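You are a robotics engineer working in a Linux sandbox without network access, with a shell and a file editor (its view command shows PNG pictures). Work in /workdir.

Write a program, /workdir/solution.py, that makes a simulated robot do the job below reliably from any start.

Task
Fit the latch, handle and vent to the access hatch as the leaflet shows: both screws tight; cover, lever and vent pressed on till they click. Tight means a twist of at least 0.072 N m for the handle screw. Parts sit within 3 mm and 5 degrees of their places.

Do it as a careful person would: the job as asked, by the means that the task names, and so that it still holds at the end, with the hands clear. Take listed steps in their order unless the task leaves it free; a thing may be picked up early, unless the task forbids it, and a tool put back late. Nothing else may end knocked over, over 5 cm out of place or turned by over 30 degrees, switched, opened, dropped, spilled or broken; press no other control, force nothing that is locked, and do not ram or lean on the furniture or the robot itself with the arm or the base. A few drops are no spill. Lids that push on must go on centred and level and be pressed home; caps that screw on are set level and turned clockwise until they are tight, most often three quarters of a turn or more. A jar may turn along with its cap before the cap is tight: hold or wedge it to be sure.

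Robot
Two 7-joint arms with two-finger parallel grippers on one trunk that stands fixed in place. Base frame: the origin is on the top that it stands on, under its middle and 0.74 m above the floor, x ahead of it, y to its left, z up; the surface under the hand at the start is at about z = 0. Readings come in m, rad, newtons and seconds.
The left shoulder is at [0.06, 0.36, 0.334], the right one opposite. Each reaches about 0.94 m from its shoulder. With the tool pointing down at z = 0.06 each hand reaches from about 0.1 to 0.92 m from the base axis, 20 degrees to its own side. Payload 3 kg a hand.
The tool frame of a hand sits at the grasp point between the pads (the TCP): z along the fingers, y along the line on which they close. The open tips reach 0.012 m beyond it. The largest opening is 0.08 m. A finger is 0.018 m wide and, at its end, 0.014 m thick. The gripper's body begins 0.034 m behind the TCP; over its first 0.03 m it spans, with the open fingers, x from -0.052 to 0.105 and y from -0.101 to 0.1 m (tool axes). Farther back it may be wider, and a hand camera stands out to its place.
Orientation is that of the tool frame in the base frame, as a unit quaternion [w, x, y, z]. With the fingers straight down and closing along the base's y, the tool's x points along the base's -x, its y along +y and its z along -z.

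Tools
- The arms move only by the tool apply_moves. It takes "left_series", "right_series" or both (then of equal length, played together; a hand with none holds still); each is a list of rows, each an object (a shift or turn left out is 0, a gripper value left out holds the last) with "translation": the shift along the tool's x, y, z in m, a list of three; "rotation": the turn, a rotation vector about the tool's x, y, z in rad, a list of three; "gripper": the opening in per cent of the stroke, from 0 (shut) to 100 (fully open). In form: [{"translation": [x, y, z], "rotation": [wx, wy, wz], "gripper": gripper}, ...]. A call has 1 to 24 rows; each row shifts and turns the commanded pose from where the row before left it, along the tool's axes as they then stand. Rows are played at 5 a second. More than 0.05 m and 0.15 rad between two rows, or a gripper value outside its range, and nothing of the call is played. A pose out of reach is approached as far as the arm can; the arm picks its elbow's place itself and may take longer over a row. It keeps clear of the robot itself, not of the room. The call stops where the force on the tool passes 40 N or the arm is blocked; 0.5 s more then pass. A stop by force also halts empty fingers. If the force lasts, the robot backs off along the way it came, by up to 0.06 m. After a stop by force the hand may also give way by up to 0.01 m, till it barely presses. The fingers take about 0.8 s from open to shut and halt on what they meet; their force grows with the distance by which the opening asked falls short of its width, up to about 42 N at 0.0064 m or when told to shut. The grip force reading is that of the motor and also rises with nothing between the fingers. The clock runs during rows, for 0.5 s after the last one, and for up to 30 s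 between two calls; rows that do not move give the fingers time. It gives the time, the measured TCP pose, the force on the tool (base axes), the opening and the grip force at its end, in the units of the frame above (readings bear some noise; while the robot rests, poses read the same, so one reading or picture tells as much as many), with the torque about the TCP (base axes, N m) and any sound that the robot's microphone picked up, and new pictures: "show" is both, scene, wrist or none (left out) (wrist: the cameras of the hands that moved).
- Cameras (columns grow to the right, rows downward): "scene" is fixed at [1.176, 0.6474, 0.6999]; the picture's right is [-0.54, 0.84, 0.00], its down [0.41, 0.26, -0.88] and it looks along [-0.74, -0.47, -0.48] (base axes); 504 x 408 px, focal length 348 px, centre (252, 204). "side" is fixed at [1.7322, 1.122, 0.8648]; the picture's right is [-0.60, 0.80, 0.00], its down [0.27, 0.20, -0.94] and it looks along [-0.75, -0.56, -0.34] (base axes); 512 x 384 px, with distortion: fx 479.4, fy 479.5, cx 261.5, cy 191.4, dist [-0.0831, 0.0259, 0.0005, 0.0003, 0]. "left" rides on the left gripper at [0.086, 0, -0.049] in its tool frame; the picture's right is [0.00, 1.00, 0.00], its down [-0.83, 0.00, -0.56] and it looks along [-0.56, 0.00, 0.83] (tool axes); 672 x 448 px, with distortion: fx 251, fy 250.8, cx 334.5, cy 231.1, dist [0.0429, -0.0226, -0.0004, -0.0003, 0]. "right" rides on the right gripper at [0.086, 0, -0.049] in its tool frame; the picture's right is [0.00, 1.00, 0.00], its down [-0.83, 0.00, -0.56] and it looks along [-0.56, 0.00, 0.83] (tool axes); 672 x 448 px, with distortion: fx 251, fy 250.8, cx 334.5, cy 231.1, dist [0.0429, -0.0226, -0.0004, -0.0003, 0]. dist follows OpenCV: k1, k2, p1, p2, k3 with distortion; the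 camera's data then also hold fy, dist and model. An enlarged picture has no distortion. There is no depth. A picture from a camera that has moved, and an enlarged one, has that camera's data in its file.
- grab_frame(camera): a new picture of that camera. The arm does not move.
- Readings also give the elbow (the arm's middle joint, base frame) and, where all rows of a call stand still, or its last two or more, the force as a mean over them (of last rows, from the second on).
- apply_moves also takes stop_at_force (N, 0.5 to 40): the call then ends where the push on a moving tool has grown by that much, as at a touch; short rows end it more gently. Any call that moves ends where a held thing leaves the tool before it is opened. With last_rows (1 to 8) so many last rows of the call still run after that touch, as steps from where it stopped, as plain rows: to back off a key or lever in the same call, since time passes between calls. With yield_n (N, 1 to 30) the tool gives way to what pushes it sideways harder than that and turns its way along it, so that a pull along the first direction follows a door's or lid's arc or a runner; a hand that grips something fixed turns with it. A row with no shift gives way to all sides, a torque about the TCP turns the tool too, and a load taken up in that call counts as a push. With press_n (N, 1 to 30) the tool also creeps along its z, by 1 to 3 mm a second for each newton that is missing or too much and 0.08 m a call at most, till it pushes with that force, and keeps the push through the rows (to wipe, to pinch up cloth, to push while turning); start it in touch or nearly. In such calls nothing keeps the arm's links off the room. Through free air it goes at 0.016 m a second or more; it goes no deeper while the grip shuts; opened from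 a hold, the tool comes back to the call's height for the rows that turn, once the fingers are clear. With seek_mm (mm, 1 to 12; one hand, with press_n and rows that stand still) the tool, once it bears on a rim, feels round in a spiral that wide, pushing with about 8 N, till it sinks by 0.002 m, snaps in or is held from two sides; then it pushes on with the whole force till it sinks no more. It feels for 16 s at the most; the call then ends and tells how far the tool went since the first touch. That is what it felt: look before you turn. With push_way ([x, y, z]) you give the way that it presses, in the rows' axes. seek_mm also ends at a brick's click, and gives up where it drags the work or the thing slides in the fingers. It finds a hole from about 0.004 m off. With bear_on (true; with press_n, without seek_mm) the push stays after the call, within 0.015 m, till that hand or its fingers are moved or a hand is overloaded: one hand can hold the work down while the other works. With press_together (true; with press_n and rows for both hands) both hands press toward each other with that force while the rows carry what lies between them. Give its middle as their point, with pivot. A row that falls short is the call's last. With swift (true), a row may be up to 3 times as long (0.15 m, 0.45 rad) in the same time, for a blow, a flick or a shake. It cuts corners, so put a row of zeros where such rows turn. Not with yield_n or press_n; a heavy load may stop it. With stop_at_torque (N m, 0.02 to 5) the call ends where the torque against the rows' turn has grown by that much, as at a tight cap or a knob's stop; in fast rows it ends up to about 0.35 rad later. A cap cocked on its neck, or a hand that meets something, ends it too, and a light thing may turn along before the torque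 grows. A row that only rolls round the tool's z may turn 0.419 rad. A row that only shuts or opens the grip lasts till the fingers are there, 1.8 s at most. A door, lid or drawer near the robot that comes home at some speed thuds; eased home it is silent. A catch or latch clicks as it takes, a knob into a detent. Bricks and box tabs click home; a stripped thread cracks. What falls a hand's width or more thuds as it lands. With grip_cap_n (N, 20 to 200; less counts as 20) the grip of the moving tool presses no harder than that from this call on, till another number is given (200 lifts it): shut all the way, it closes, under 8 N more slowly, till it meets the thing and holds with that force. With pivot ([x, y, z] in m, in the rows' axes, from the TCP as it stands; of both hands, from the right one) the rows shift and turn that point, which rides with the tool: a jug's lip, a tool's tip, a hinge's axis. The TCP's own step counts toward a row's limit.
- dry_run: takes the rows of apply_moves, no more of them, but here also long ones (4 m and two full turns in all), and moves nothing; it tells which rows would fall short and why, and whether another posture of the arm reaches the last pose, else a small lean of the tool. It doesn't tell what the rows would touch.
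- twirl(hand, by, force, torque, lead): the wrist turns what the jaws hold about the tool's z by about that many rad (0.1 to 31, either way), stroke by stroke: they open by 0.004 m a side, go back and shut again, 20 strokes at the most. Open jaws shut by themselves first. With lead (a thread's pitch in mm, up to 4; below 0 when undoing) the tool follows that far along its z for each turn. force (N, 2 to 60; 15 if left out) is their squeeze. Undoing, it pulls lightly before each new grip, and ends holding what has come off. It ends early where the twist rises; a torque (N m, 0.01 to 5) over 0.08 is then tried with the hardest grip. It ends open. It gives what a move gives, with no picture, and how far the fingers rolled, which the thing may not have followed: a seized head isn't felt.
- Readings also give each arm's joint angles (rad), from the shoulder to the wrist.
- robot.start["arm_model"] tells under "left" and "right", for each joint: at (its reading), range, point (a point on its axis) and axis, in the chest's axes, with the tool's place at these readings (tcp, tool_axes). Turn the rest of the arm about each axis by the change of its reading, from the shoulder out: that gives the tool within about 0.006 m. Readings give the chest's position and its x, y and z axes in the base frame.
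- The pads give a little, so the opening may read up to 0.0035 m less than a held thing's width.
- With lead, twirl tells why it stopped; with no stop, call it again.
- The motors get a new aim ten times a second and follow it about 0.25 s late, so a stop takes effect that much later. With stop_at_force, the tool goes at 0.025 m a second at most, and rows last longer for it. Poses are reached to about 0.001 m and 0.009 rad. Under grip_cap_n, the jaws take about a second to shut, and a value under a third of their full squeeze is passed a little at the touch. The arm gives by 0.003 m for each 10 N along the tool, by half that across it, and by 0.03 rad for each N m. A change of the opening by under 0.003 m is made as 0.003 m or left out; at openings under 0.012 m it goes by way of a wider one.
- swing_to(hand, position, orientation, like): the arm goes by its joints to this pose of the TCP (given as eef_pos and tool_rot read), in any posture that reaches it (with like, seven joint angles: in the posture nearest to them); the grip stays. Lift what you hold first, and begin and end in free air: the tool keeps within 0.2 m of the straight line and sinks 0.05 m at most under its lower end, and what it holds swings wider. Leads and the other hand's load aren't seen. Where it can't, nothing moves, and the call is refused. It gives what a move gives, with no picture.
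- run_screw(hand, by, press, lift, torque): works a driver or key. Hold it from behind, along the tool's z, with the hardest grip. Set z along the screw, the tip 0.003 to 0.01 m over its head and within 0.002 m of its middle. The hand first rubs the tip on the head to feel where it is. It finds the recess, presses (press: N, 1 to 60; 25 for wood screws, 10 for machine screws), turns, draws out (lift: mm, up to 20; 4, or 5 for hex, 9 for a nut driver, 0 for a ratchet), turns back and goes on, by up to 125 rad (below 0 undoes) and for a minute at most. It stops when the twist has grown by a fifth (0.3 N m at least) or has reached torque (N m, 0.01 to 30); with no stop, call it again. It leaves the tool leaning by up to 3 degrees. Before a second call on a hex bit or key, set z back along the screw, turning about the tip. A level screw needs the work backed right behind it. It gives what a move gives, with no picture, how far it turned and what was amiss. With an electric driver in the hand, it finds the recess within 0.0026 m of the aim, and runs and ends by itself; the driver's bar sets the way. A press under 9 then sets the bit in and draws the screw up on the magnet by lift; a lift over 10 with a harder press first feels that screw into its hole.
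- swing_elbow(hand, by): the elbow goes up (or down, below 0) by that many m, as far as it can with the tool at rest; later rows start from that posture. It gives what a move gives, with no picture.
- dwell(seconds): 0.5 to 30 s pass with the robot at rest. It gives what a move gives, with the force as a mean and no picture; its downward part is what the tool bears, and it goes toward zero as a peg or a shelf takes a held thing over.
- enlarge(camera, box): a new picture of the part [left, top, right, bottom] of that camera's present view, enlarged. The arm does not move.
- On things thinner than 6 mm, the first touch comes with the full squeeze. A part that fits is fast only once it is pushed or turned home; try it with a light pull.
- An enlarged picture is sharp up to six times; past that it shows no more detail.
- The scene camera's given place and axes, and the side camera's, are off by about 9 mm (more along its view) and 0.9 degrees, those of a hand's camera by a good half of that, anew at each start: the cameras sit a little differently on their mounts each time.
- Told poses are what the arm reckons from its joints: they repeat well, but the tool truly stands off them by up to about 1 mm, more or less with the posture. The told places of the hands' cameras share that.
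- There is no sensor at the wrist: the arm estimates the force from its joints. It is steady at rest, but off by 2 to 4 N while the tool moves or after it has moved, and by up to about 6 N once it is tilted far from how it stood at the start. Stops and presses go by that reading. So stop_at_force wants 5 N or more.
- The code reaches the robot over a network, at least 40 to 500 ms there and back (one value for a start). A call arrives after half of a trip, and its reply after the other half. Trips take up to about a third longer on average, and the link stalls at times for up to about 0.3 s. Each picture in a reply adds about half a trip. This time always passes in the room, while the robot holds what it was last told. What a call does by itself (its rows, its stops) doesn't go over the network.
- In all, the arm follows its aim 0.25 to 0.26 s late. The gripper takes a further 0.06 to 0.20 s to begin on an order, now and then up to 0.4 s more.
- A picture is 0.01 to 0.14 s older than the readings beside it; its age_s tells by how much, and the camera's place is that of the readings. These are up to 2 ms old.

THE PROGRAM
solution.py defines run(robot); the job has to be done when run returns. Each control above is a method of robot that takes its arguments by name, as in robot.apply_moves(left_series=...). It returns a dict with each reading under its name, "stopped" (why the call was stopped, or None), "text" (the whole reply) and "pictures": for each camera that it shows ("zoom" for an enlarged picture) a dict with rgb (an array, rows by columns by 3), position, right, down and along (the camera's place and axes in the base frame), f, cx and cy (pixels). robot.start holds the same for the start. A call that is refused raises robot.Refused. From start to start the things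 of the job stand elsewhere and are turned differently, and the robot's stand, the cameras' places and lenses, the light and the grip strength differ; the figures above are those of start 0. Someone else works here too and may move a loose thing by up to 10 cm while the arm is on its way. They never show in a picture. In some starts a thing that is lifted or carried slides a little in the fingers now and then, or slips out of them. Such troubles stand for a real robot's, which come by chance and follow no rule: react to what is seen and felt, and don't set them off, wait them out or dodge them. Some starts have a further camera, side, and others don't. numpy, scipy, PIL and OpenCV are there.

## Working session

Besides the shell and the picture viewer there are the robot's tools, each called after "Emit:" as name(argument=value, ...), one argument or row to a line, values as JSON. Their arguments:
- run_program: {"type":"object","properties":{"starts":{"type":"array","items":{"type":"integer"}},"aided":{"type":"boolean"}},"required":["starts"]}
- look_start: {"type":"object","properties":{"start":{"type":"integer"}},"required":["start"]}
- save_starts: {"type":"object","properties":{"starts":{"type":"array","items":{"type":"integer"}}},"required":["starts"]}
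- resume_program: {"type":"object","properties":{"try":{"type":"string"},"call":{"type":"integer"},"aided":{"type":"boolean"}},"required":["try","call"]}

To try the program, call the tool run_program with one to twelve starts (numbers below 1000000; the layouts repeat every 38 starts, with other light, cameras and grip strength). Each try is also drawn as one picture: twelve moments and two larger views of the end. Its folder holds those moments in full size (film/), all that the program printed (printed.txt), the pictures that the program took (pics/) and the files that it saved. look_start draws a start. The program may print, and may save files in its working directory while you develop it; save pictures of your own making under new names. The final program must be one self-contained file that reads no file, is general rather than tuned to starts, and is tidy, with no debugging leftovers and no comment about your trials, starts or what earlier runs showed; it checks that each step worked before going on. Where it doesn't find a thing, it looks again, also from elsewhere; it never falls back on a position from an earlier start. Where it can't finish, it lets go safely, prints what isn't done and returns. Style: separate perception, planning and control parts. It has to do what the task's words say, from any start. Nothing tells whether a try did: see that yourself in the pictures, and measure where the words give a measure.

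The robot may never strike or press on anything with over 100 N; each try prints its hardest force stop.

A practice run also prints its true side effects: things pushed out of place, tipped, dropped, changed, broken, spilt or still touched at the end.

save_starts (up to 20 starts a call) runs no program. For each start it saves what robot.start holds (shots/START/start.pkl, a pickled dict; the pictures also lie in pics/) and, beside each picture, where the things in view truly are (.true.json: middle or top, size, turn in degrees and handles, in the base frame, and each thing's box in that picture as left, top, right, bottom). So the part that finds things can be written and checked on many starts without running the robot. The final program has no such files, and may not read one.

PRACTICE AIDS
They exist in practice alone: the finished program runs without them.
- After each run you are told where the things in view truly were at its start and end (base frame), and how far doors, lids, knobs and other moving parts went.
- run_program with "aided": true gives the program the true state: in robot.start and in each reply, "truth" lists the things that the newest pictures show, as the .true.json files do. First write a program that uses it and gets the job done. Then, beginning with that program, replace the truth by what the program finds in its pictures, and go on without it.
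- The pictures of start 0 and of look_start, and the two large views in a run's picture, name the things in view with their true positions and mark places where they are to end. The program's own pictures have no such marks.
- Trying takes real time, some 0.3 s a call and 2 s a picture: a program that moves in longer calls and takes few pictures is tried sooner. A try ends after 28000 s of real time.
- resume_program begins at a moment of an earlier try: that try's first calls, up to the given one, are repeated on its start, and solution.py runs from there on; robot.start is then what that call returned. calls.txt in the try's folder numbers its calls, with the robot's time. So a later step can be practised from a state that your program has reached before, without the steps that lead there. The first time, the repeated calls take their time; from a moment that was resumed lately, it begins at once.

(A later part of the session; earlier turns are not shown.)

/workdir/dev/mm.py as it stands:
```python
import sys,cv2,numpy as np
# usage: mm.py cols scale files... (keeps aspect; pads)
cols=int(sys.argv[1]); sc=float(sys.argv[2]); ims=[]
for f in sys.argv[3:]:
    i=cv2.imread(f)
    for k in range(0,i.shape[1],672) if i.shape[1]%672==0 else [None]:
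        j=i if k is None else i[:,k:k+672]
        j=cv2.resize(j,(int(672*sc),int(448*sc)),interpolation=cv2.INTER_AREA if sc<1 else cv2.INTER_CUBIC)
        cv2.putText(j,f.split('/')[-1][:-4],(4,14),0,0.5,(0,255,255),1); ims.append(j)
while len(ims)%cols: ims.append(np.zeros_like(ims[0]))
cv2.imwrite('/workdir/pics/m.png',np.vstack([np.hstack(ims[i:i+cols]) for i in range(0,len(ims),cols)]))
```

```bash
cd /workdir; sed -n '120,160p;176,330p' runs/032_start83/log.txt | cut -c1-210; cd runs/032_start83/my; python3 /workdir/dev/mm.py 4 0.6 083_* 098_* 101_* 161_* 173_* 064_*
```

```text
  #281 t501 78 refit_hatch plate s0.67 sh0.45 d [0.3 -0.2 -0.0][-0.0 -0.0 0.1]
  #285 t506 79 measure_load screw s0.84 sh0.78 d [3.0 0.6 0.0][0.0 -0.1 -0.1]
  #285 t506 80 measure_load screw s0.84 sh0.79 d [5.5 -0.0 -2.7][0.2 53.2 -0.1]
  #286 t508 LETGO first screw lean 9 F [1.9 0.1 0.6] at [-81.5 38.3 75.3][-0.2 4.9 0.2]
  #294 t519 81 refit_hatch plate s0.73 sh0.62 d [-0.3 0.6 -0.0][0.0 0.0 0.0]
  #294 t519 82 inspect screw s0.52 sh0.76 d [0.8 -0.6 0.1][-1.5 2.0 -0.1]
  #294 t519 83 inspect screw s0.55 sh0.74 d [3.0 -1.0 0.2][3.1 4.1 0.2]
 ck 6 call 294
STEP 6 fit the second screw real 547
REFUSED swing_to {'hand': '', 'position': [0.273, 0.298, 0.088], 'orientation': [-0.04, 0.919, 0.381, 0.097], 'like': [-1.273, -0.36, 1.494, 2.887, -2.316, -0.247, 0.222]} from [-1.031, 0.553, 1.377, 2.608, -0.
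  #296 t523 REPLY stopped (left hand): the arm was blocked (arm near the robot  z 94.5 F [2.5 -0.3 0.7]
  #300 t532 84 confirm screw s0.86 sh1.00 d [1.4 -0.7 0.1][0.0 -0.1 -0.6]
  #300 t532 TAKE second screw lean 7 open 42 nudged tcp [9.8 -1.3 -7.9]
  #302 t546 85 glance screw s0.85 sh1.00 d [0.5 0.2 0.0][-0.0 0.0 -0.1]
  #307 t556 86 measure_load screw s0.89 sh0.84 d [1.0 0.7 1.2][0.0 -6.4 -9.8]
  #307 t556 87 measure_load screw s0.90 sh0.84 d [0.4 0.0 -1.4][0.8 47.8 0.5]
  #307 t556 gap 25.0
REFUSED swing_to {'hand': '', 'position': [0.542, 0.162, 0.102], 'orientation': [0.121, 0.908, -0.342, 0.21], 'like': [-0.652, 0.6, 0.762, 2.371, -1.433, 0.014, -2.478]} from [0.093, 0.147, -0.002, 2.436, -2.63
  #311 t563 88 measure_load screw s0.82 sh0.89 d [3.3 1.6 -0.0][-0.3 0.9 -0.0]
  #311 t563 89 measure_load screw s0.85 sh0.71 d [0.2 -0.6 -0.1][1.0 6.6 -1.9]
Trouble while trying to fit the second screw: there is no place to put the second screw down.
  #315 t571 90 locate_hatch hatch s0.91 sh0.80 d [0.3 -0.2 0.0][0.0 0.0 -0.1]
Trouble while trying to fit the second screw: there is no place to put the second screw down.
  #319 t583 91 locate_hatch hatch s0.90 sh0.82 d [-0.1 -0.1 0.0][0.0 0.0 -0.0]
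  #321 t595 REPLY row 23 (left hand): touch as was asked; the commanded pose n  z 74.9 F [3.3 -0.9 0.5]
  #323 t597 REPLY row 4 (left hand): touch as was asked; the commanded pose no  z 74.4 F [5.6 -0.9 0.5]
  #323 t597 LETGO second screw lean 0 F [5.6 -0.9 0.5] at [-77.5 -8.9 66.2][23.3 -82.2 119.6]
  #330 t608 92 confirm screw s0.50 sh0.96 d [-0.5 0.1 -0.1][0.0 0.0 5.0]
  #330 t608 93 confirm screw s0.46 sh0.98 d [-5.0 -2.0 -4.0][3.1 4.4 3.2]
  #341 t627 94 locate_hatch hatch s0.85 sh0.82 d [0.1 0.3 -0.0][0.0 0.0 -0.0]
  #370 t673 95 locate_hatch hatch s0.90 sh0.80 d [-0.1 -0.1 0.0][0.0 0.0 0.0]
Trouble while trying to fit the second screw: the second screw was not found.
  #398 t718 96 locate_hatch hatch s0.89 sh0.82 d [-0.1 -0.2 -0.0][-0.0 0.0 -0.0]
  #402 t724 97 refit_hatch plate s0.80 sh0.68 d [0.1 0.4 -0.0][0.0 -0.0 0.1]
  #402 t724 98 inspect screw s0.49 sh0.62 d [1.5 1.3 -1.1][0.1 -1.2 -0.1]
  #402 t724 99 inspect screw s0.47 sh0.68 d [2.3 0.4 -2.1][-7.3 6.8 -0.2]
  #406 t729 100 refit_hatch plate s0.79 sh0.68 d [0.1 0.2 -0.0][0.0 -0.0 -0.0]
  #406 t729 101 inspect screw s0.62 sh0.62 d [0.7 1.3 -0.8][1.3 -1.3 -0.1]
  #406 t729 102 inspect screw s0.58 sh0.65 d [1.7 1.9 -1.1][6.3 -10.1 -0.5]
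 ck 7 call 406
STEP 7 tighten the screws real 772
  #442 t877 REPLY  turned: 0.0 z 233.0 F [2.9 -0.5 -5.3]
  #447 t884 115 locate_hatch hatch s0.18 sh0.66 d [-8.3 0.3 0.0][0.0 0.0 0.6]
  #447 t884 116 locate_hatch hatch s0.25 sh0.69 d [-2.6 0.7 0.0][0.0 -0.0 -1.6]
  #461 t903 117 locate_hatch hatch s0.19 sh0.40 d [-1.0 0.2 0.0][0.0 0.0 0.5]
  #474 t921 118 locate_hatch hatch s0.18 sh0.44 d [-5.5 4.3 0.0][0.0 0.0 -0.8]
Trouble while trying to tighten the screws: the hatch was not found.
  #479 t932 119 locate_hatch hatch s0.12 sh0.72 d [-0.7 2.6 0.0][0.0 0.0 -1.8]
  #479 t932 120 locate_hatch hatch s0.24 sh0.62 d [4.0 -0.5 -0.0][0.0 -0.0 0.3]
  #493 t951 121 locate_hatch hatch s0.85 sh0.30 d [0.1 1.4 0.0][0.0 0.0 0.2]
  #496 t957 122 measure_load driver s0.20 sh0.92 d [0.0 -0.5 0.3][0.1 -0.3 -1.2]
  #496 t957 123 measure_load driver s0.90 sh0.89 d [-51.7 5.4 -9.1][-2.6 -28.5 -1.3]
  #497 t959 REPLY  left hand out of reach, approached as far as the arm can: row 3 (row 3: the arm is stretched; short by 0.002 m and 0.087 rad) z 295.2 F [2.4 0.0 -3.1]
  #498 t959 124 glance screw s0.64 sh0.71 d [0.7 0.8 0.0][0.0 0.4 0.0]
  #499 t959 125 measure_load driver s0.92 sh0.89 d [-0.1 0.2 -0.0][-0.2 -0.1 0.1]
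  #500 t960 REPLY  left hand out of reach, approached as far as the arm can: row 1 (row 1: the arm is stretched; short by 0.006 m and 0.087 rad) z 295.2 F [3.2 -0.4 -4.1]
  #501 t960 126 glance screw s0.63 sh0.70 d [-0.1 -0.0 -0.0][0.1 0.4 -0.0]
  #502 t962 REPLY  left hand out of reach, approached as far as the arm can: row 1 (row 1: the arm is stretched; short by 0.008 m and 0.087 rad) z 293.5 F [2.9 -0.1 -4.8]
  #503 t998 REPLY the arm has no room here turned: 0.0 z 242.7 F [1.9 -0.8 -3.6]
  #504 t999 REPLY  left hand out of reach, approached as far as the arm can: row 2 (row 2: the arm is stretched; short by 0.012 m and 0.0 rad) z 253.8 F [1.7 -1.4 -2.9]
  #508 t1005 127 locate_hatch hatch s0.85 sh0.69 d [-0.1 0.3 0.0][-0.0 0.0 0.0]
Trouble while trying to tighten the screws: the second screw did not get tight.
  #513 t1012 128 locate_hatch hatch s0.90 sh0.73 d [0.1 0.2 0.0][-0.0 0.0 0.0]
  #517 t1019 129 refit_hatch plate s0.84 sh0.78 d [0.2 -0.4 0.0][-0.0 0.0 -0.6]
  #517 t1019 130 inspect screw s0.69 sh0.68 d [-0.8 0.2 -3.1][1.4 5.0 0.5]
  #517 t1019 131 inspect screw s0.76 sh0.54 d [0.2 0.3 -3.7][3.1 -2.2 -0.0]
  #518 t1019 132 measure_load driver s0.43 sh0.88 d [-3.7 -1.2 -1.8][0.9 -1.9 0.2]
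  #518 t1019 133 measure_load driver s0.84 sh0.87 d [-11.7 -6.0 -6.7][3.0 -6.8 1.2]
  #520 t1024 134 measure_load driver s0.84 sh0.87 d [0.1 -0.0 0.1][0.0 0.1 -0.0]
  #522 t1030 LETGO driver lean 35 F [3.0 -2.0 -1.7] at [74.9 513.3 5.9][0.2 -0.4 -111.8]
  #529 t1041 135 refit_hatch plate s0.84 sh0.58 d [0.3 0.1 0.0][-0.0 0.0 -0.1]
  #529 t1041 136 inspect screw s0.74 sh0.53 d [-0.1 -0.0 -3.7][2.8 -0.4 0.2]
  #539 t1056 137 confirm screw s0.69 sh1.00 d [0.8 0.1 -0.2][0.2 0.1 -0.7]
  #539 t1056 138 confirm screw s0.77 sh1.00 d [1.1 0.3 -1.6][5.2 2.4 2.0]
  #544 t1064 139 confirm screw s0.54 sh1.00 d [0.7 -0.2 0.0][-0.0 0.0 -3.1]
  #544 t1064 140 confirm screw s0.56 sh1.00 d [2.0 1.5 -1.4][-0.5 1.4 -0.7]
  #548 t1071 141 locate_hatch hatch s0.81 sh0.84 d [-1.2 1.1 0.0][-0.0 0.0 0.8]
  #572 t1107 TAKE second screw lean 21 open 17  tcp [9.3 0.0 3.9]
  #575 t1127 142 glance screw s0.70 sh0.98 d [0.7 0.1 -0.9][0.0 0.0 3.7]
  #580 t1133 143 measure_load screw s0.84 sh0.75 d [4.4 0.5 -0.3][2.5 5.6 0.3]
  #580 t1133 144 measure_load screw s0.88 sh0.76 d [-3.7 -0.0 -3.6][0.3 49.6 0.2]
  #580 t1133 gap 7.8
  #583 t1139 145 measure_load screw s0.92 sh0.78 d [3.1 0.6 -0.1][-0.1 0.4 -0.1]
  #583 t1139 146 measure_load screw s0.92 sh0.78 d [-4.2 0.0 -3.5][0.0 48.0 -0.1]
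  #585 t1143 LETGO second screw lean 29 F [1.7 -2.3 0.1] at [73.3 47.6 60.4][103.3 -27.5 115.7]
  #592 t1152 147 confirm screw s0.77 sh1.00 d [-1.0 1.8 0.1][0.1 -0.0 1.0]
  #592 t1152 TAKE second screw lean 46 open 17  tcp [8.7 -0.0 5.6]
  #595 t1157 148 glance screw s0.85 sh1.00 d [0.2 0.5 -0.1][0.0 -0.0 -0.1]
  #600 t1165 149 measure_load screw s0.89 sh0.73 d [3.8 0.4 -0.1][-0.7 1.0 0.4]
  #600 t1165 150 measure_load screw s0.90 sh0.71 d [5.3 -0.0 0.6][-0.1 47.1 0.0]
  #600 t1165 gap 7.8
  #603 t1169 151 measure_load screw s0.90 sh0.73 d [2.9 0.6 0.0][-0.1 -1.3 0.2]
  #603 t1169 152 measure_load screw s0.90 sh0.72 d [5.4 -0.0 0.7][0.1 48.0 -0.0]
  #604 t1169 153 refit_hatch plate s0.85 sh0.82 d [-0.2 0.1 0.0][-0.0 -0.0 -0.5]
  #606 t1171 154 measure_load screw s0.93 sh0.71 d [3.0 0.6 -0.1][-0.1 0.3 -0.0]
  #606 t1171 155 measure_load screw s0.93 sh0.71 d [5.4 -0.0 0.7][0.0 48.0 -0.0]
  #607 t1171 156 refit_hatch plate s0.76 sh0.66 d [0.1 -0.0 0.0][-0.0 -0.0 -0.1]
  #611 t1176 157 measure_load screw s0.93 sh0.71 d [3.0 0.6 -0.1][0.1 -0.0 -0.1]
  #611 t1176 158 measure_load screw s0.93 sh0.71 d [5.4 -0.0 0.7][0.0 48.0 0.0]
  #612 t1178 LETGO second screw lean 38 F [1.6 -0.6 1.2] at [-42.2 37.9 76.2][-0.1 0.1 30.0]
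  #620 t1188 159 refit_hatch plate s0.88 sh0.61 d [0.1 -0.4 0.0][-0.0 0.0 -0.2]
  #620 t1188 160 inspect screw s0.54 sh0.64 d [-0.3 -0.3 -0.7][-2.1 2.0 0.1]
  #620 t1188 161 inspect screw s0.75 sh0.77 d [-0.1 0.3 5.3][-1.2 -0.8 0.2]
  #624 t1195 162 take_driver driver s0.87 sh0.77 d [-1.1 0.8 0.1][-0.8 -0.1 80.6]
  #624 t1195 TAKE driver lean 1 open 62  tcp [0.0 0.0 195.0]
  #627 t1199 163 glance driver s0.89 sh0.90 d [0.2 -0.1 -0.0][-0.0 -0.0 -0.5]
  #632 t1208 164 measure_load driver s0.84 sh0.92 d [-0.1 -0.3 -0.6][0.1 0.1 -0.2]
  #632 t1208 gap 42.1
  #634 t1212 165 measure_load driver s0.85 sh0.92 d [-0.1 -0.0 0.0][-0.0 -0.0 0.1]
  #636 t1213 166 glance screw s0.82 sh0.87 d [-0.2 0.0 0.0][0.2 0.3 -0.0]
  #637 t1213 167 measure_load driver s0.86 sh0.92 d [0.0 -0.0 -0.0][0.0 0.0 0.1]
  #639 t1215 168 glance screw s0.84 sh0.64 d [-0.1 0.0 0.0][0.3 0.2 -0.0]
  #641 t1245 REPLY the twist has grown heard: click | turned: 0.0 z 258.0 F [2.0 -0.6 -5.8]
  #646 t1252 169 locate_hatch hatch s0.82 sh0.69 d [0.3 -2.4 0.0][-0.0 0.0 -1.7]
  #647 t1252 170 measure_load driver s0.87 sh0.92 d [-0.1 0.0 -0.0][-0.1 -0.2 0.0]
  #650 t1258 171 measure_load driver s0.84 sh0.92 d [0.0 0.1 0.0][0.0 0.1 -0.1]
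  #652 t1264 LETGO driver lean 0 F [2.0 -1.5 -1.7] at [58.8 515.2 6.2][0.2 0.2 -109.8]
  #660 t1276 172 refit_hatch plate s0.90 sh0.63 d [0.3 -0.3 0.0][0.0 0.0 -0.5]
  #660 t1276 173 inspect screw s0.78 sh0.78 d [-0.0 0.2 1.0][0.3 0.9 0.5]
  #664 t1281 174 refit_hatch plate s0.79 sh0.63 d [-0.1 -0.4 0.0][-0.0 0.0 -0.0]
  #664 t1281 175 inspect screw s0.76 sh0.77 d [-0.3 0.2 0.9][0.1 0.7 0.1]
 ck 8 call 664
STEP 8 fit the rose cover real 1653
  #668 t1287 176 confirm cover s0.15 sh0.44 d [1.6 -0.6 -0.0][0.0 0.1 -0.7]
  #668 t1287 177 confirm cover s0.15 sh0.46 d [-0.3 -0.8 0.8][2.7 0.2 -0.5]
  #678 t1304 178 confirm cover s0.17 sh1.00 d [-0.1 2.7 0.0][-0.2 -0.0 -0.7]
  #678 t1304 179 confirm cover s0.19 sh1.00 d [-4.4 -1.1 0.7][-8.7 -1.7 0.1]
  #682 t1309 180 confirm cover s0.19 sh1.00 d [-1.8 0.8 0.0][0.1 -0.1 -7.1]
  #682 t1309 181 confirm cover s0.20 sh1.00 d [-0.5 -1.6 -0.5][2.8 0.3 -0.3]
  #686 t1316 182 locate_hatch hatch s0.84 sh0.83 d [-1.1 1.3 0.0][-0.0 0.0 0.6]
  #715 t1362 183 confirm cover s0.09 sh1.00 d [-0.6 -0.3 -0.1][-0.1 -0.0 0.5]
  #715 t1362 184 confirm cover s0.09 sh1.00 d [0.9 -0.6 1.0][2.8 2.3 1.3]
  #719 t1369 185 confirm cover s0.11 sh1.00 d [-0.9 3.2 -0.0][0.1 -0.0 0.7]
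  #719 t1369 186 confirm cover s0.11 sh1.00 d [-1.5 3.4 -2.2][4.3 0.0 3.1]
  #723 t1374 187 confirm cover s0.06 sh1.00 d [-0.3 0.0 -0.0][0.0 -0.1 1.0]
  #723 t1374 188 confirm cover s0.06 sh1.00 d [-0.3 0.3 0.1][-1.4 -2.5 2.0]
  #728 t1384 189 locate_hatch hatch s0.81 sh0.84 d [0.1 -0.1 0.0][-0.0 0.0 0.0]
  #757 t1436 190 confirm cover s0.09 sh1.00 d [0.8 -0.0 0.0][0.1 0.1 1.8]
  #757 t1436 191 confirm cover s0.09 sh1.00 d [0.7 0.1 0.8][4.0 1.3 1.8]
  #761 t1443 192 confirm cover s0.10 sh1.00 d [-0.3 3.3 -0.0][-0.0 -0.0 4.4]
  #761 t1443 193 confirm cover s0.11 sh1.00 d [-0.9 3.8 -1.5][1.0 0.1 3.4]
  #765 t1448 194 confirm cover s0.06 sh1.00 d [-0.6 0.4 -0.0][-0.0 -0.0 -0.2]
  #765 t1448 195 confirm cover s0.06 sh1.00 d [-5.6 -4.6 0.6][-0.9 -7.9 -0.7]
  #769 t1454 196 confirm cover s0.08 sh1.00 d [0.1 0.3 0.0][0.0 -0.1 0.3]
  #769 t1454 197 confirm cover s0.14 sh1.00 d [3.6 -1.3 -1.6][11.5 2.6 1.0]
Trouble while trying to fit the rose cover: the rose cover was not found.
  #774 t1463 198 locate_hatch hatch s0.83 sh0.83 d [-0.2 -0.1 0.0][-0.0 0.0 -0.0]
  #785 t1479 199 locate_hatch hatch s0.80 sh0.84 d [0.1 0.1 0.0][-0.0 0.0 0.0]
  #814 t1528 200 confirm cover s0.09 sh1.00 d [1.4 -0.2 -0.0][0.0 0.1 1.0]
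  #814 t1528 201 confirm cover s0.09 sh1.00 d [1.2 -0.2 0.9][5.6 1.8 1.2]
  #818 t1536 202 confirm cover s0.08 sh1.00 d [-1.1 2.6 -0.0][0.1 -0.1 1.5]
  #818 t1536 203 confirm cover s0.07 sh1.00 d [-4.6 -2.7 1.1][2.2 -3.7 -0.1]
  #822 t1541 204 confirm cover s0.10 sh1.00 d [-0.8 3.3 -0.0][-0.0 0.1 4.3]
  #822 t1541 205 confirm cover s0.10 sh1.00 d [-1.6 3.6 -1.9][2.4 1.4 3.0]
  #826 t1547 206 confirm cover s0.08 sh1.00 d [-0.7 0.2 -0.1][0.0 -0.0 0.3]
  #826 t1547 207 confirm cover s0.13 sh1.00 d [3.5 -1.8 -1.5][11.7 3.8 1.2]
  #831 t1556 208 locate_hatch hatch s0.82 sh0.83 d [-0.3 -0.1 0.0][-0.0 0.0 -0.1]
  #860 t1607 209 confirm cover s0.09 sh1.00 d [0.1 -0.2 0.0][0.1 -0.0 1.3]
  #860 t1607 210 confirm cover s0.09 sh1.00 d [0.6 -0.3 0.8][4.2 1.6 1.5]
  #864 t1616 211 confirm cover s0.10 sh1.00 d [-0.5 2.9 -0.0][0.0 -0.0 2.3]
  #864 t1616 212 confirm cover s0.12 sh1.00 d [-0.8 3.2 -1.1][0.9 -0.5 0.7]
  #868 t1620 213 confirm cover s0.09 sh1.00 d [-1.3 2.6 -0.0][0.1 0.1 2.5]
  #868 t1620 214 confirm cover s0.07 sh1.00 d [-4.8 -3.1 1.1][4.2 -2.3 -0.3]
  #873 t1629 215 confirm cover s0.13 sh1.00 d [-0.7 2.9 -0.0][0.0 -0.0 -1.7]
  #873 t1629 216 confirm cover s0.13 sh1.00 d [-1.3 1.4 -2.4][2.5 1.9 -1.8]
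Trouble while trying to fit the rose cover: the rose cover was not found.
  #877 t1636 217 locate_hatch hatch s0.85 sh0.80 d [0.2 0.0 0.0][-0.0 0.0 -0.0]
  #901 t1674 218 review lever s0.71 sh1.00 d [1.9 -0.0 0.0][-0.0 -0.0 -0.5]
  #901 t1674 219 review vent s0.00 sh0.00 d [-0.0 0.0 -0.0][0.0 0.0 0.0]
  #906 t1686 220 confirm cover s0.09 sh1.00 d [-0.2 -0.4 -0.1][0.1 -0.1 1.5]
  #906 t1686 221 confirm cover s0.09 sh1.00 d [0.9 -0.3 1.0][3.4 2.2 1.7]
  #916 t1708 222 locate_hatch hatch s0.84 sh0.84 d [-0.2 0.0 0.0][-0.0 0.0 0.0]
  #945 t1757 223 confirm cover s0.09 sh1.00 d [0.8 -0.5 0.0][0.1 0.0 1.9]
  #945 t1757 224 confirm cover s0.10 sh1.00 d [-1.2 -0.5 0.2][-1.0 7.4 2.9]
  #949 t1765 225 confirm cover s0.06 sh1.00 d [-0.0 -0.1 0.0][0.0 0.0 0.2]
  #949 t1765 226 confirm cover s0.06 sh1.00 d [0.2 0.5 0.7][0.6 -0.6 -0.5]
  #953 t1770 227 confirm cover s0.10 sh1.00 d [0.1 3.9 0.0][0.0 0.0 3.0]
  #953 t1770 228 confirm cover s0.11 sh1.00 d [-1.5 2.7 -2.3][3.5 -0.9 1.0]
  #957 t1776 229 confirm cover s0.08 sh1.00 d [-0.9 0.2 -0.0][-0.2 -0.1 1.7]
  #957 t1776 230 confirm cover s0.14 sh1.00 d [3.7 -1.8 -1.1][9.6 2.1 0.8]
  #962 t1787 231 locate_hatch hatch s0.82 sh0.83 d [-0.0 0.0 0.0][-0.0 0.0 -0.0]
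  #991 t1837 232 confirm cover s0.09 sh1.00 d [1.0 -0.8 0.0][0.1 0.0 1.6]
  #991 t1837 233 confirm cover s0.10 sh1.00 d [1.2 -0.9 1.0][2.9 0.2 1.2]
  #995 t1845 234 confirm cover s0.09 sh1.00 d [-0.0 2.1 0.0][0.0 0.0 2.6]
  #995 t1845 235 confirm cover s0.12 sh1.00 d [-1.5 3.8 -2.4][4.5 -0.9 1.5]
  #999 t1853 236 confirm cover s0.19 sh1.00 d [1.4 -1.1 0.0][0.1 -0.3 -0.2]
  #999 t1853 237 confirm cover s0.20 sh1.00 d [-3.9 -2.2 1.6][-8.3 0.3 -1.1]
Trouble while trying to fit the rose cover: the rose cover was not found.
  #1003 t1860 238 locate_hatch hatch s0.80 sh0.80 d [0.3 -0.1 0.0][-0.0 0.0 0.0]
  #1013 t1877 239 locate_hatch hatch s0.86 sh0.84 d [-0.2 0.0 0.0][-0.0 0.0 -0.0]
  #1042 t1926 240 confirm cover s0.10 sh1.00 d [1.1 -0.2 -0.0][-0.0 0.0 1.1]
  #1042 t1926 241 confirm cover s0.10 sh1.00 d [1.1 -0.3 0.7][1.6 2.3 1.4]
  #1046 t1934 242 confirm cover s0.10 sh1.00 d [-0.3 3.7 -0.0][0.0 0.1 3.2]
  #1046 t1934 243 confirm cover s0.11 sh1.00 d [-1.8 3.5 -1.6][4.1 0.5 2.9]
  #1050 t1943 244 confirm cover s0.21 sh1.00 d [1.6 -0.3 0.0][0.1 -0.2 -1.5]
  #1050 t1943 245 confirm cover s0.20 sh1.00 d [-5.1 -1.2 1.3][-3.9 1.5 -1.0]
```

View /workdir/pics/m.png

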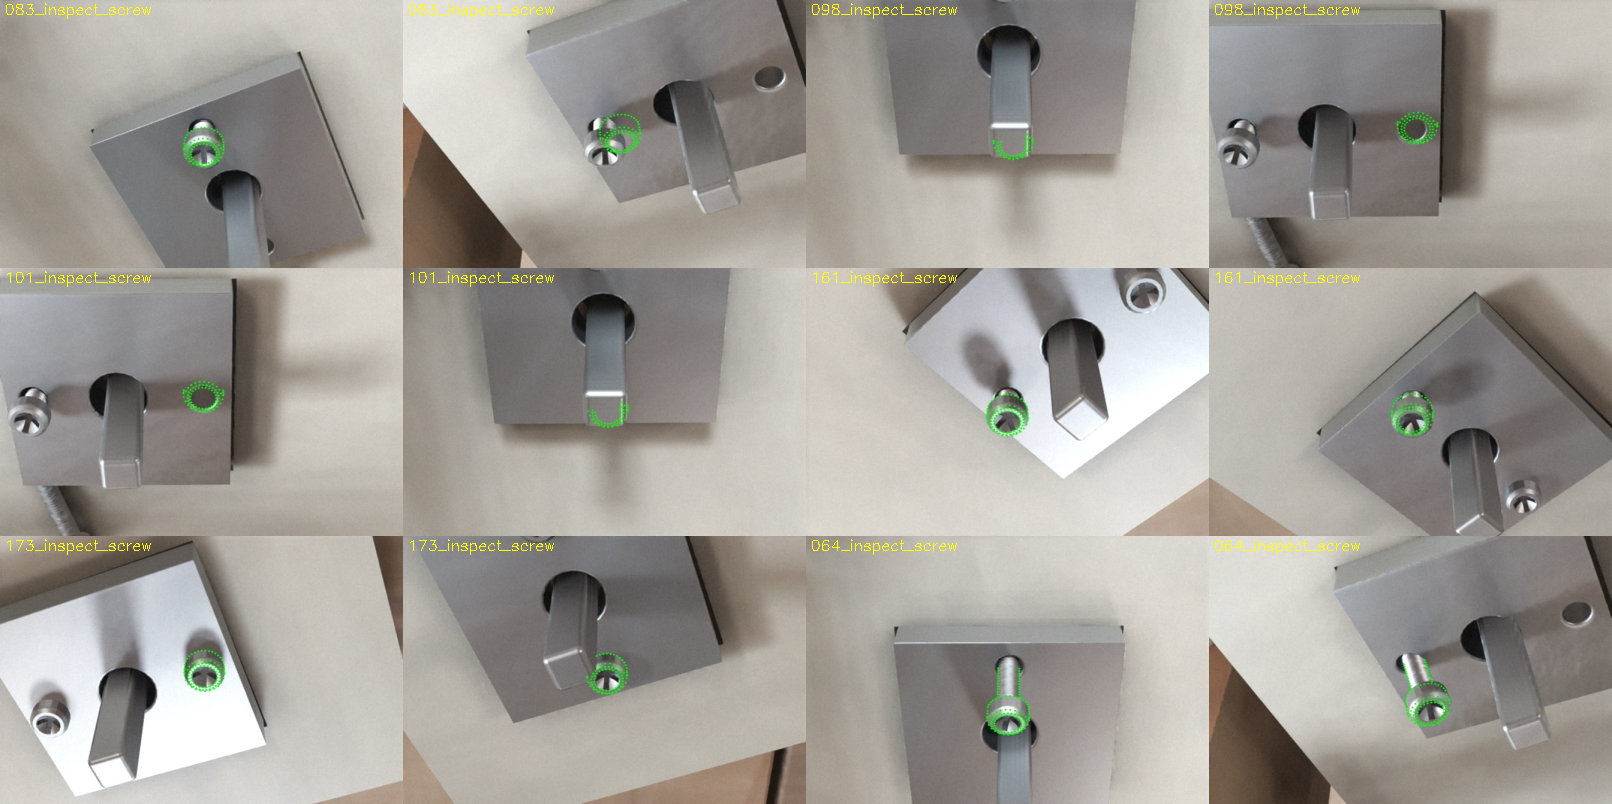

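```bash
cd /workdir; grep -H "slipped\|slid in" runs/02[6-9]*/printed.txt runs/03*/printed.txt | cut -c1-160; echo; grep -n "Trouble\|TAKE\|LETGO\|STEP\|DRAG" runs/032_start78/log.txt | head -50 | cut -c1-200; echo;  grep -n "Trouble\|TAKE\|LETGO\|STEP\|DRAG" runs/032_start84/log.txt | head -30 | cut -c1-200
```

```text
runs/026_start29/printed.txt:Trouble while trying to fit the first screw: the first screw has slid in the fingers.
runs/026_start9/printed.txt:Trouble while trying to fit the spindle: the spindle slipped out of the fingers.
runs/027_start88/printed.txt:T fit the latch: the latch has slid in the fingers.
runs/027_start88/printed.txt:T fit the rose plate: the rose plate has slid in the fingers.
runs/029_start84/printed.txt:T fit the first screw: the first screw has slid in the fingers.
runs/029_start84/printed.txt:T fit the first screw: the screw slipped out of the fingers.
runs/031_start84/printed.txt:T fit the rose plate: the plate slipped out of the fingers.
runs/031_start84/printed.txt:T fit the second screw: the screw slipped out of the fingers.
runs/031_start93/printed.txt:T fit the first screw: the first screw has slid in the fingers.
runs/032_start78/printed.txt:T fit the latch: the latch slipped out of the fingers.
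runs/032_start78/printed.txt:T fit the spindle: the spindle has slid in the fingers.
runs/032_start78/printed.txt:T fit the spindle: the spindle has slid in the fingers.
runs/032_start78/printed.txt:T fit the spindle: the spindle slipped out of the fingers.

1:STEP 0 find the hatch and the parts real 0
4:STEP 1 fit the latch real 89
7:  #46 t87 TAKE latch lean 8 open 28  tcp [0.0 26.7 14.4]
12:Trouble while trying to fit the latch: the latch slipped out of the fingers.
19:  #67 t129 TAKE cassette lean 0 open 32  tcp [0.0 0.0 14.1]
24:  #78 t150 LETGO cassette lean 1 F [0.1 -0.3 -0.4] at [-318.2 -14.3 1.0][0.2 -0.1 -126.7]
25:  #80 t153 DRAG [221.1 -6.1 -0.0][0.0 0.0 -173.4] -> [236.0 53.9 -0.0][0.0 0.0 -98.4]
40:  #168 t305 TAKE latch lean 0 open 28  tcp [0.0 43.0 16.7]
48:  #183 t330 LETGO latch lean 0 F [2.6 -0.9 -0.8] at [-62.3 65.0 23.3][0.1 0.2 -0.1]
52:STEP 2 fit the spindle real 321
57:  #200 t359 TAKE spindle lean 22 open 16  tcp [0.0 1.1 29.8]
68:Trouble while trying to fit the spindle: the spindle has slid in the fingers.
73:Trouble while trying to fit the spindle: the spindle has slid in the fingers.
75:Trouble while trying to fit the spindle: the spindle slipped out of the fingers.
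112:Trouble while trying to fit the spindle: the hand can't get at the spindle.
142:Trouble while trying to fit the spindle: the hand can't get at the spindle.
162:Trouble while trying to fit the spindle: the hand can't get at the spindle.
175:Trouble while trying to fit the spindle: the hand can't get at the spindle.

1:STEP 0 find the hatch and the parts real 0
4:STEP 1 fit the latch real 90
6:  #49 t87 TAKE latch lean 0 open 28  tcp [0.0 43.0 23.5]
14:  #65 t109 LETGO latch lean 0 F [1.4 1.5 -1.3] at [-62.1 64.9 23.2][0.1 0.1 0.1]
18:STEP 2 fit the spindle real 135
20:  #80 t130 TAKE spindle lean 23 open 16  tcp [0.0 1.1 29.8]
28:  #95 t149 LETGO spindle lean 22 F [-1.1 0.4 5.3] at [-62.6 37.9 54.9][-0.2 -0.2 -89.9]
32:STEP 3 fit the cassette real 170
34:  #107 t165 TAKE cassette lean 0 open 32  tcp [0.0 0.0 17.2]
42:  #124 t193 LETGO cassette lean 1 F [0.6 1.9 1.7] at [-61.9 38.5 50.5][-0.1 -0.2 29.9]
46:STEP 4 fit the rose plate real 209
48:  #135 t207 TAKE rose plate lean 8 open 60  tcp [-0.0 -1.5 16.5]
56:  #150 t230 LETGO rose plate lean 8 F [-1.2 1.7 1.1] at [-62.3 37.9 52.6][0.0 0.1 -179.8]
60:STEP 5 fit the first screw real 244
62:  #161 t245 TAKE first screw lean 1 open 17  tcp [8.3 -0.0 2.8]
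69:  #172 t273 LETGO first screw lean 1 F [-0.4 1.3 0.7] at [72.7 47.4 60.6][103.3 -27.7 115.8]
71:  #179 t282 TAKE first screw lean 46 open 17  tcp [8.7 -0.0 5.6]
84:  #199 t308 LETGO first screw lean 35 F [1.1 2.4 1.1] at [-81.3 37.9 76.4][3.9 -1.1 119.9]
89:STEP 6 fit the second screw real 340
91:  #214 t328 TAKE second screw lean 31 open 31 nudged tcp [9.4 -0.0 3.2]
100:  #229 t360 LETGO second screw lean 39 F [-0.3 2.1 2.6] at [54.1 50.1 60.1][120.2 0.9 133.9]
102:  #236 t369 TAKE second screw lean 46 open 17  tcp [8.7 0.0 5.6]
115:  #256 t396 LETGO second screw lean 37 F [-0.6 1.3 1.2] at [-42.4 37.5 76.1][-0.1 -0.2 44.8]
119:STEP 7 tighten the screws real 433
121:  #267 t415 TAKE driver lean 1 open 62  tcp [0.0 0.0 195.0]
139:  #309 t514 LETGO driver lean 0 F [0.3 1.6 -1.8] at [-238.9 -5.0 6.3][0.1 0.0 -3.2]
145:STEP 8 fit the rose cover real 620
147:  #324 t535 TAKE rose cover lean 0 open 67  tcp [0.0 0.0 14.6]
156:  #339 t556 LETGO rose cover lean 1 F [-0.1 4.3 0.7] at [-61.8 38.6 56.4][0.0 0.1 90.1]
161:STEP 9 fit the lever real 664
```

```bash
cd /workdir; sed -n '5,112p' runs/032_start78/log.txt | cut -c1-230; grep -n -i "slip\|slid" runs/032_start84/log.txt runs/031_start84/log.txt | cut -c1-250
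```

```text
  #42 t62 PARK latch
  #46 t87 1 confirm latch s0.85 sh1.00 d [0.4 0.5 0.2][0.2 -0.1 -0.0]
  #46 t87 TAKE latch lean 8 open 28  tcp [0.0 26.7 14.4]
  #48 t90 2 glance latch s0.85 sh1.00 d [-0.5 0.2 0.3][-0.0 0.0 -0.2]
  #53 t100 3 measure_load latch s0.81 sh0.70 d [-1.8 0.1 -1.0][-0.0 -0.5 0.1]
  #53 t100 gap 19.6
  #54 t102 REPLY stopped (left hand): the held thing left the tool; the comma  z 97.8 F [1.0 -0.1 -1.8]
Trouble while trying to fit the latch: the latch slipped out of the fingers.
  #59 t110 4 locate_hatch hatch s0.90 sh0.91 d [0.1 0.1 0.0][-0.0 -0.0 -0.0]
  #63 t119 5 refit_hatch hatch s0.90 sh0.31 d [0.0 0.1 0.0][0.0 0.0 0.1]
  #63 t119 6 inspect latch s0.61 sh0.24 d [-0.0 0.8 -1.1][-2.9 2.1 -0.2]
  #63 t119 7 inspect latch s0.86 sh0.14 d [0.4 1.9 0.4][7.8 1.8 -0.1]
  #63 t119 PARK cassette
  #67 t129 8 confirm cassette s0.87 sh1.00 d [-0.4 0.3 0.0][-0.0 -0.1 -0.6]
  #67 t129 TAKE cassette lean 0 open 32  tcp [0.0 0.0 14.1]
  #69 t132 9 glance cassette s0.80 sh1.00 d [0.6 -0.5 -0.1][0.0 0.0 0.4]
  #74 t142 10 measure_load cassette s0.81 sh0.77 d [-1.3 0.1 -0.8][-0.1 0.6 0.0]
  #74 t142 gap 22.8
  #76 t146 11 measure_load cassette s0.71 sh0.77 d [-0.1 0.0 0.1][0.1 0.2 -0.0]
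  #78 t150 LETGO cassette lean 1 F [0.1 -0.3 -0.4] at [-318.2 -14.3 1.0][0.2 -0.1 -126.7]
  #80 t153 DRAG [221.1 -6.1 -0.0][0.0 0.0 -173.4] -> [236.0 53.9 -0.0][0.0 0.0 -98.4]
  #84 t160 12 refit_hatch hatch s0.95 sh0.22 d [-0.1 -0.3 -0.0][0.0 0.0 0.0]
  #96 t185 13 locate_hatch hatch s0.15 sh1.00 d [-0.0 -3.9 0.0][-0.0 -0.0 -0.4]
  #96 t185 14 locate_hatch hatch s0.88 sh0.96 d [0.0 -0.3 0.0][0.0 -0.0 0.0]
  #100 t192 15 refit_hatch hatch s0.95 sh0.22 d [-0.2 -0.3 -0.0][0.0 0.0 -0.1]
  #111 t210 16 locate_hatch hatch s0.86 sh1.00 d [5.8 -2.7 0.0][0.0 -0.0 -4.0]
  #114 t216 17 refit_hatch hatch s0.95 sh0.22 d [-0.4 -0.2 0.0][-0.0 -0.0 0.0]
  #124 t233 18 locate_hatch hatch s0.87 sh1.00 d [2.6 -0.4 0.0][0.0 -0.0 -1.0]
  #128 t239 19 refit_hatch hatch s0.94 sh0.22 d [-0.2 0.1 -0.0][0.0 0.0 -0.1]
  #139 t257 20 locate_hatch hatch s0.87 sh1.00 d [2.0 -0.3 0.0][0.0 -0.0 -0.6]
  #143 t263 21 refit_hatch hatch s0.96 sh0.22 d [-0.1 -0.1 -0.0][0.0 0.0 -0.0]
  #154 t281 22 locate_hatch hatch s0.87 sh1.00 d [1.6 -0.3 0.0][-0.0 -0.0 -0.3]
  #158 t290 23 confirm latch s0.66 sh0.18 d [-1.6 0.2 0.1][-0.0 0.1 0.0]
  #158 t290 24 confirm latch s0.66 sh0.19 d [-0.9 -0.5 0.0][1.4 -7.1 -0.0]
  #168 t305 25 confirm latch s0.94 sh1.00 d [-0.4 0.1 0.1][0.1 -0.1 -0.1]
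  #168 t305 TAKE latch lean 0 open 28  tcp [0.0 43.0 16.7]
  #170 t307 26 glance latch s0.92 sh1.00 d [0.4 -0.1 0.4][-0.0 -0.0 -0.0]
  #175 t317 27 measure_load latch s0.89 sh0.84 d [-2.2 0.2 -1.3][0.3 0.3 -0.4]
  #175 t317 gap 19.6
  #177 t322 28 measure_load latch s0.91 sh0.84 d [-0.0 -0.1 0.2][-0.0 -0.6 0.1]
  #178 t322 29 refit_hatch hatch s0.87 sh0.05 d [0.1 -0.2 -0.0][0.0 -0.0 0.2]
  #180 t324 30 measure_load latch s0.88 sh0.83 d [-0.1 -0.0 0.1][-0.0 -0.0 -0.0]
  #181 t324 31 refit_hatch hatch s0.36 sh0.01 d [0.1 -0.3 -0.0][0.0 -0.0 0.1]
  #183 t330 LETGO latch lean 0 F [2.6 -0.9 -0.8] at [-62.3 65.0 23.3][0.1 0.2 -0.1]
  #195 t350 32 refit_hatch hatch s0.87 sh0.32 d [-0.2 -0.0 0.0][0.0 0.0 -0.2]
  #195 t350 33 inspect latch s0.89 sh0.52 d [0.3 0.2 -0.9][0.5 1.1 0.2]
 ck 2 call 195
STEP 2 fit the spindle real 321
REFUSED swing_to {'hand': '', 'position': [0.238, 0.282, 0.122], 'orientation': [0.0, 0.383, 0.924, 0.0], 'like': [2.138, 0.297, -1.966, 2.89, -2.48, -0.455, 1.902]} from [1.703, 0.192, -1.513, 2.721, -2.691, -0.445, 0.564] [0.283
REFUSED swing_to {'hand': '', 'position': [0.238, 0.282, 0.122], 'orientation': [0.0, 0.383, 0.924, 0.0], 'like': [2.138, 0.297, -1.966, 2.89, -2.48, -0.455, 1.902]} from [1.915, 0.284, -1.752, 2.82, -2.51, -0.466, 1.147] [0.2579,
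  #199 t359 REPLY  left hand out of reach, approached as far as the arm can: row 6 (row 6: the arm would meet the robot's body; short by 0.002 m and 0.087 rad) z 121.4 F [2.6 -0.4 0.6]
  #200 t359 34 confirm spindle s0.81 sh0.79 d [0.5 0.8 0.5][0.3 0.0 -3.8]
  #200 t359 TAKE spindle lean 22 open 16  tcp [0.0 1.1 29.8]
  #206 t380 35 glance spindle s0.91 sh0.76 d [-0.2 -0.1 0.5][-0.0 -0.0 4.8]
  #211 t388 36 measure_load spindle s0.75 sh0.58 d [-3.0 0.3 -0.2][0.1 -3.6 1.1]
  #211 t388 gap 8.0
REFUSED swing_to {'hand': '', 'position': [0.582, 0.243, 0.147], 'orientation': [-0.175, -0.632, 0.742, -0.142], 'like': [0.955, 0.438, -0.872, 2.185, 1.0, 0.996, 0.822]} from [1.566, -0.642, -1.262, 2.864, 2.519, -0.422, -0.663] 
REFUSED swing_to {'hand': '', 'position': [0.557, 0.277, 0.222], 'orientation': [-0.036, 0.653, -0.648, 0.39], 'like': [1.26, -0.102, -1.067, 2.525, 1.76, 0.287, 0.08]} from [1.566, -0.642, -1.262, 2.864, 2.519, -0.422, -0.663] [0
REFUSED swing_to {'hand': '', 'position': [0.582, 0.243, 0.147], 'orientation': [-0.175, -0.632, 0.742, -0.142], 'like': [0.955, 0.438, -0.872, 2.185, 1.0, 0.996, 0.822]} from [1.787, -0.585, -1.546, 2.353, 2.194, -0.152, -0.639] 
  #214 t401 37 measure_load spindle s0.70 sh0.59 d [0.3 0.1 0.6][-0.1 1.3 -0.1]
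  #215 t401 38 refit_hatch hatch s0.85 sh0.28 d [-0.1 0.2 0.0][-0.0 -0.0 -0.1]
  #217 t402 39 measure_load spindle s0.78 sh0.73 d [0.6 0.1 1.1][0.2 2.5 0.1]
  #218 t402 40 refit_hatch hatch s0.85 sh0.27 d [0.3 0.2 0.0][-0.0 -0.0 0.0]
Trouble while trying to fit the spindle: the spindle has slid in the fingers.
  #223 t410 41 locate_hatch hatch s0.89 sh0.98 d [0.1 0.3 0.0][0.0 -0.0 -0.0]
  #225 t413 42 measure_load spindle s0.68 sh0.77 d [-0.2 0.0 1.8][-0.1 0.2 -0.3]
  #225 t413 43 measure_load spindle s0.91 sh0.60 d [-0.1 -0.2 -4.7][-0.3 -1.1 -0.5]
  #226 t413 44 refit_hatch hatch s0.91 sh0.37 d [-0.1 0.1 0.0][0.0 -0.0 0.1]
Trouble while trying to fit the spindle: the spindle has slid in the fingers.
  #230 t420 REPLY stopped (left hand): the held thing left the tool; the comma heard: thud z 402.4 F [-0.8 -0.1 0.9]
Trouble while trying to fit the spindle: the spindle slipped out of the fingers.
  #231 t421 REPLY  heard: thud z 401.9 F [-0.3 0.2 0.9]
  #235 t427 45 locate_hatch hatch s0.85 sh1.00 d [0.2 -0.1 0.0][0.0 -0.0 -0.0]
  #239 t433 46 refit_hatch hatch s0.95 sh0.32 d [-0.3 0.1 0.0][0.0 -0.0 -0.1]
  #239 t433 47 inspect spindle s0.27 sh0.63 d [-0.6 0.5 6.3][-0.5 -0.9 -0.0]
  #239 t433 48 inspect spindle s0.37 sh0.60 d [-4.0 -0.1 4.6][0.1 -8.8 -3.3]
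  #250 t453 49 confirm spindle s0.27 sh0.79 d [-3.4 0.3 -0.1][-0.0 0.0 4.7]
  #250 t453 50 confirm spindle s0.26 sh0.88 d [-6.8 -1.2 -2.4][4.8 -11.5 3.8]
  #254 t458 51 confirm spindle s0.26 sh0.79 d [-3.8 1.7 -0.0][0.0 -0.0 5.3]
  #254 t458 52 confirm spindle s0.28 sh0.74 d [-5.9 -0.9 -4.0][8.9 -9.3 9.8]
  #258 t463 53 confirm spindle s0.27 sh0.90 d [-3.8 -2.2 -0.0][-0.0 -0.0 -8.4]
  #258 t463 54 confirm spindle s0.25 sh0.84 d [-7.1 -4.6 -4.1][-2.1 -10.8 -5.1]
  #262 t470 55 locate_hatch hatch s0.91 sh1.00 d [0.2 -0.1 0.0][-0.0 -0.0 0.0]
  #292 t518 56 confirm spindle s0.52 sh1.00 d [-0.4 -0.1 -0.1][-0.1 -0.0 0.1]
  #292 t518 57 confirm spindle s0.56 sh1.00 d [-0.9 -3.1 -0.7][-0.5 -15.9 0.6]
  #296 t522 58 confirm spindle s0.54 sh1.00 d [-0.0 0.1 -0.0][-0.1 0.1 0.1]
  #296 t522 59 confirm spindle s0.58 sh1.00 d [-0.6 -0.7 -0.7][-1.4 -15.8 1.5]
REFUSED swing_to {'hand': '', 'position': [0.282, 0.344, 0.159], 'orientation': [0.1, 0.983, -0.1, 0.115], 'like': [1.111, -0.676, -0.935, 2.967, 2.291, -0.486, 0.762]} from [1.717, -0.206, -1.157, 2.775, 2.731, -0.485, 0.147] [0.
REFUSED swing_to {'hand': '', 'position': [0.282, 0.344, 0.159], 'orientation': [0.1, 0.983, -0.1, 0.115], 'like': [1.111, -0.676, -0.935, 2.967, 2.291, -0.486, 0.762]} from [1.422, -0.44, -1.054, 2.868, 2.512, -0.487, 0.452] [0.2
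  #303 t546 60 confirm spindle s0.53 sh1.00 d [-0.1 -0.4 -0.0][-0.0 0.2 0.1]
  #303 t546 61 confirm spindle s0.56 sh1.00 d [-0.6 -0.1 -2.7][-1.8 -14.7 1.6]
  #307 t552 62 locate_hatch hatch s0.89 sh1.00 d [-0.3 0.1 0.0][-0.0 -0.0 0.0]
  #338 t606 63 confirm spindle s0.55 sh1.00 d [0.5 0.8 -0.0][0.1 -0.5 -0.2]
  #338 t606 64 confirm spindle s0.57 sh1.00 d [1.1 0.3 1.2][0.2 -11.0 -0.4]
  #345 t620 65 confirm spindle s0.57 sh1.00 d [0.4 -0.7 0.1][-0.1 -0.9 0.0]
  #345 t620 66 confirm spindle s0.60 sh1.00 d [0.7 -0.6 0.4][-1.3 -3.0 0.9]
REFUSED swing_to {'hand': '', 'position': [0.217, 0.262, 0.125], 'orientation': [-0.0, 0.981, -0.194, -0.001], 'like': [2.268, 0.419, -1.999, 2.955, -2.31, -0.523, -0.918]} from [1.717, 0.227, -1.372, 2.861, -2.374, -0.323, -0.782
REFUSED swing_to {'hand': '', 'position': [0.217, 0.262, 0.125], 'orientation': [-0.0, 0.981, -0.194, -0.001], 'like': [2.268, 0.419, -1.999, 2.955, -2.31, -0.523, -0.918]} from [1.991, 0.325, -1.679, 2.906, -2.346, -0.424, -0.846
  #347 t625 REPLY  left hand out of reach, approached as far as the arm can: row 2 (row 2: the arm would meet the robot's body; short by 0.004 m and 0.0 rad) z 102.0 F [0.4 -1.2 -1.5]
REFUSED swing_to {'hand': '', 'position': [0.242, 0.332, 0.13], 'orientation': [0.0, 0.966, 0.258, -0.01], 'like': [1.951, 0.331, -2.054, 2.909, -2.492, -0.502, -0.198]} from [2.367, 0.37, -2.051, 2.864, -2.553, -0.567, -0.628] [0
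REFUSED swing_to {'hand': '', 'position': [0.237, 0.298, 0.137], 'orientation': [-0.006, 0.999, 0.033, -0.012], 'like': [2.159, 0.35, -2.053, 2.886, -2.522, -0.534, -0.413]} from [2.367, 0.37, -2.051, 2.864, -2.553, -0.567, -0.628
REFUSED swing_to {'hand': '', 'position': [0.242, 0.332, 0.13], 'orientation': [0.0, 0.966, 0.258, -0.01], 'like': [1.951, 0.331, -2.054, 2.909, -2.492, -0.502, -0.198]} from [2.194, 0.323, -2.084, 2.88, -2.56, -0.524, -0.368] [0.
  #354 t640 67 confirm spindle s0.32 sh1.00 d [-1.1 0.6 -0.1][0.0 -0.0 0.0]
  #354 t640 68 confirm spindle s0.46 sh0.68 d [-1.4 -1.8 -6.0][1.8 9.4 0.1]
  #358 t653 69 confirm spindle s0.50 sh0.98 d [-0.7 -1.8 0.1][-0.1 -0.5 2.8]
  #358 t653 70 confirm spindle s0.47 sh0.91 d [4.0 -2.2 1.6][18.9 11.2 0.9]
  #358 t653 MAKEWAY spindle False
Trouble while trying to fit the spindle: the hand can't get at the spindle.
runs/031_start84/log.txt:55:Trouble while trying to fit the rose plate: the plate slipped out of the fingers.
runs/031_start84/log.txt:115:Trouble while trying to fit the second screw: the screw slipped out of the fingers.
```

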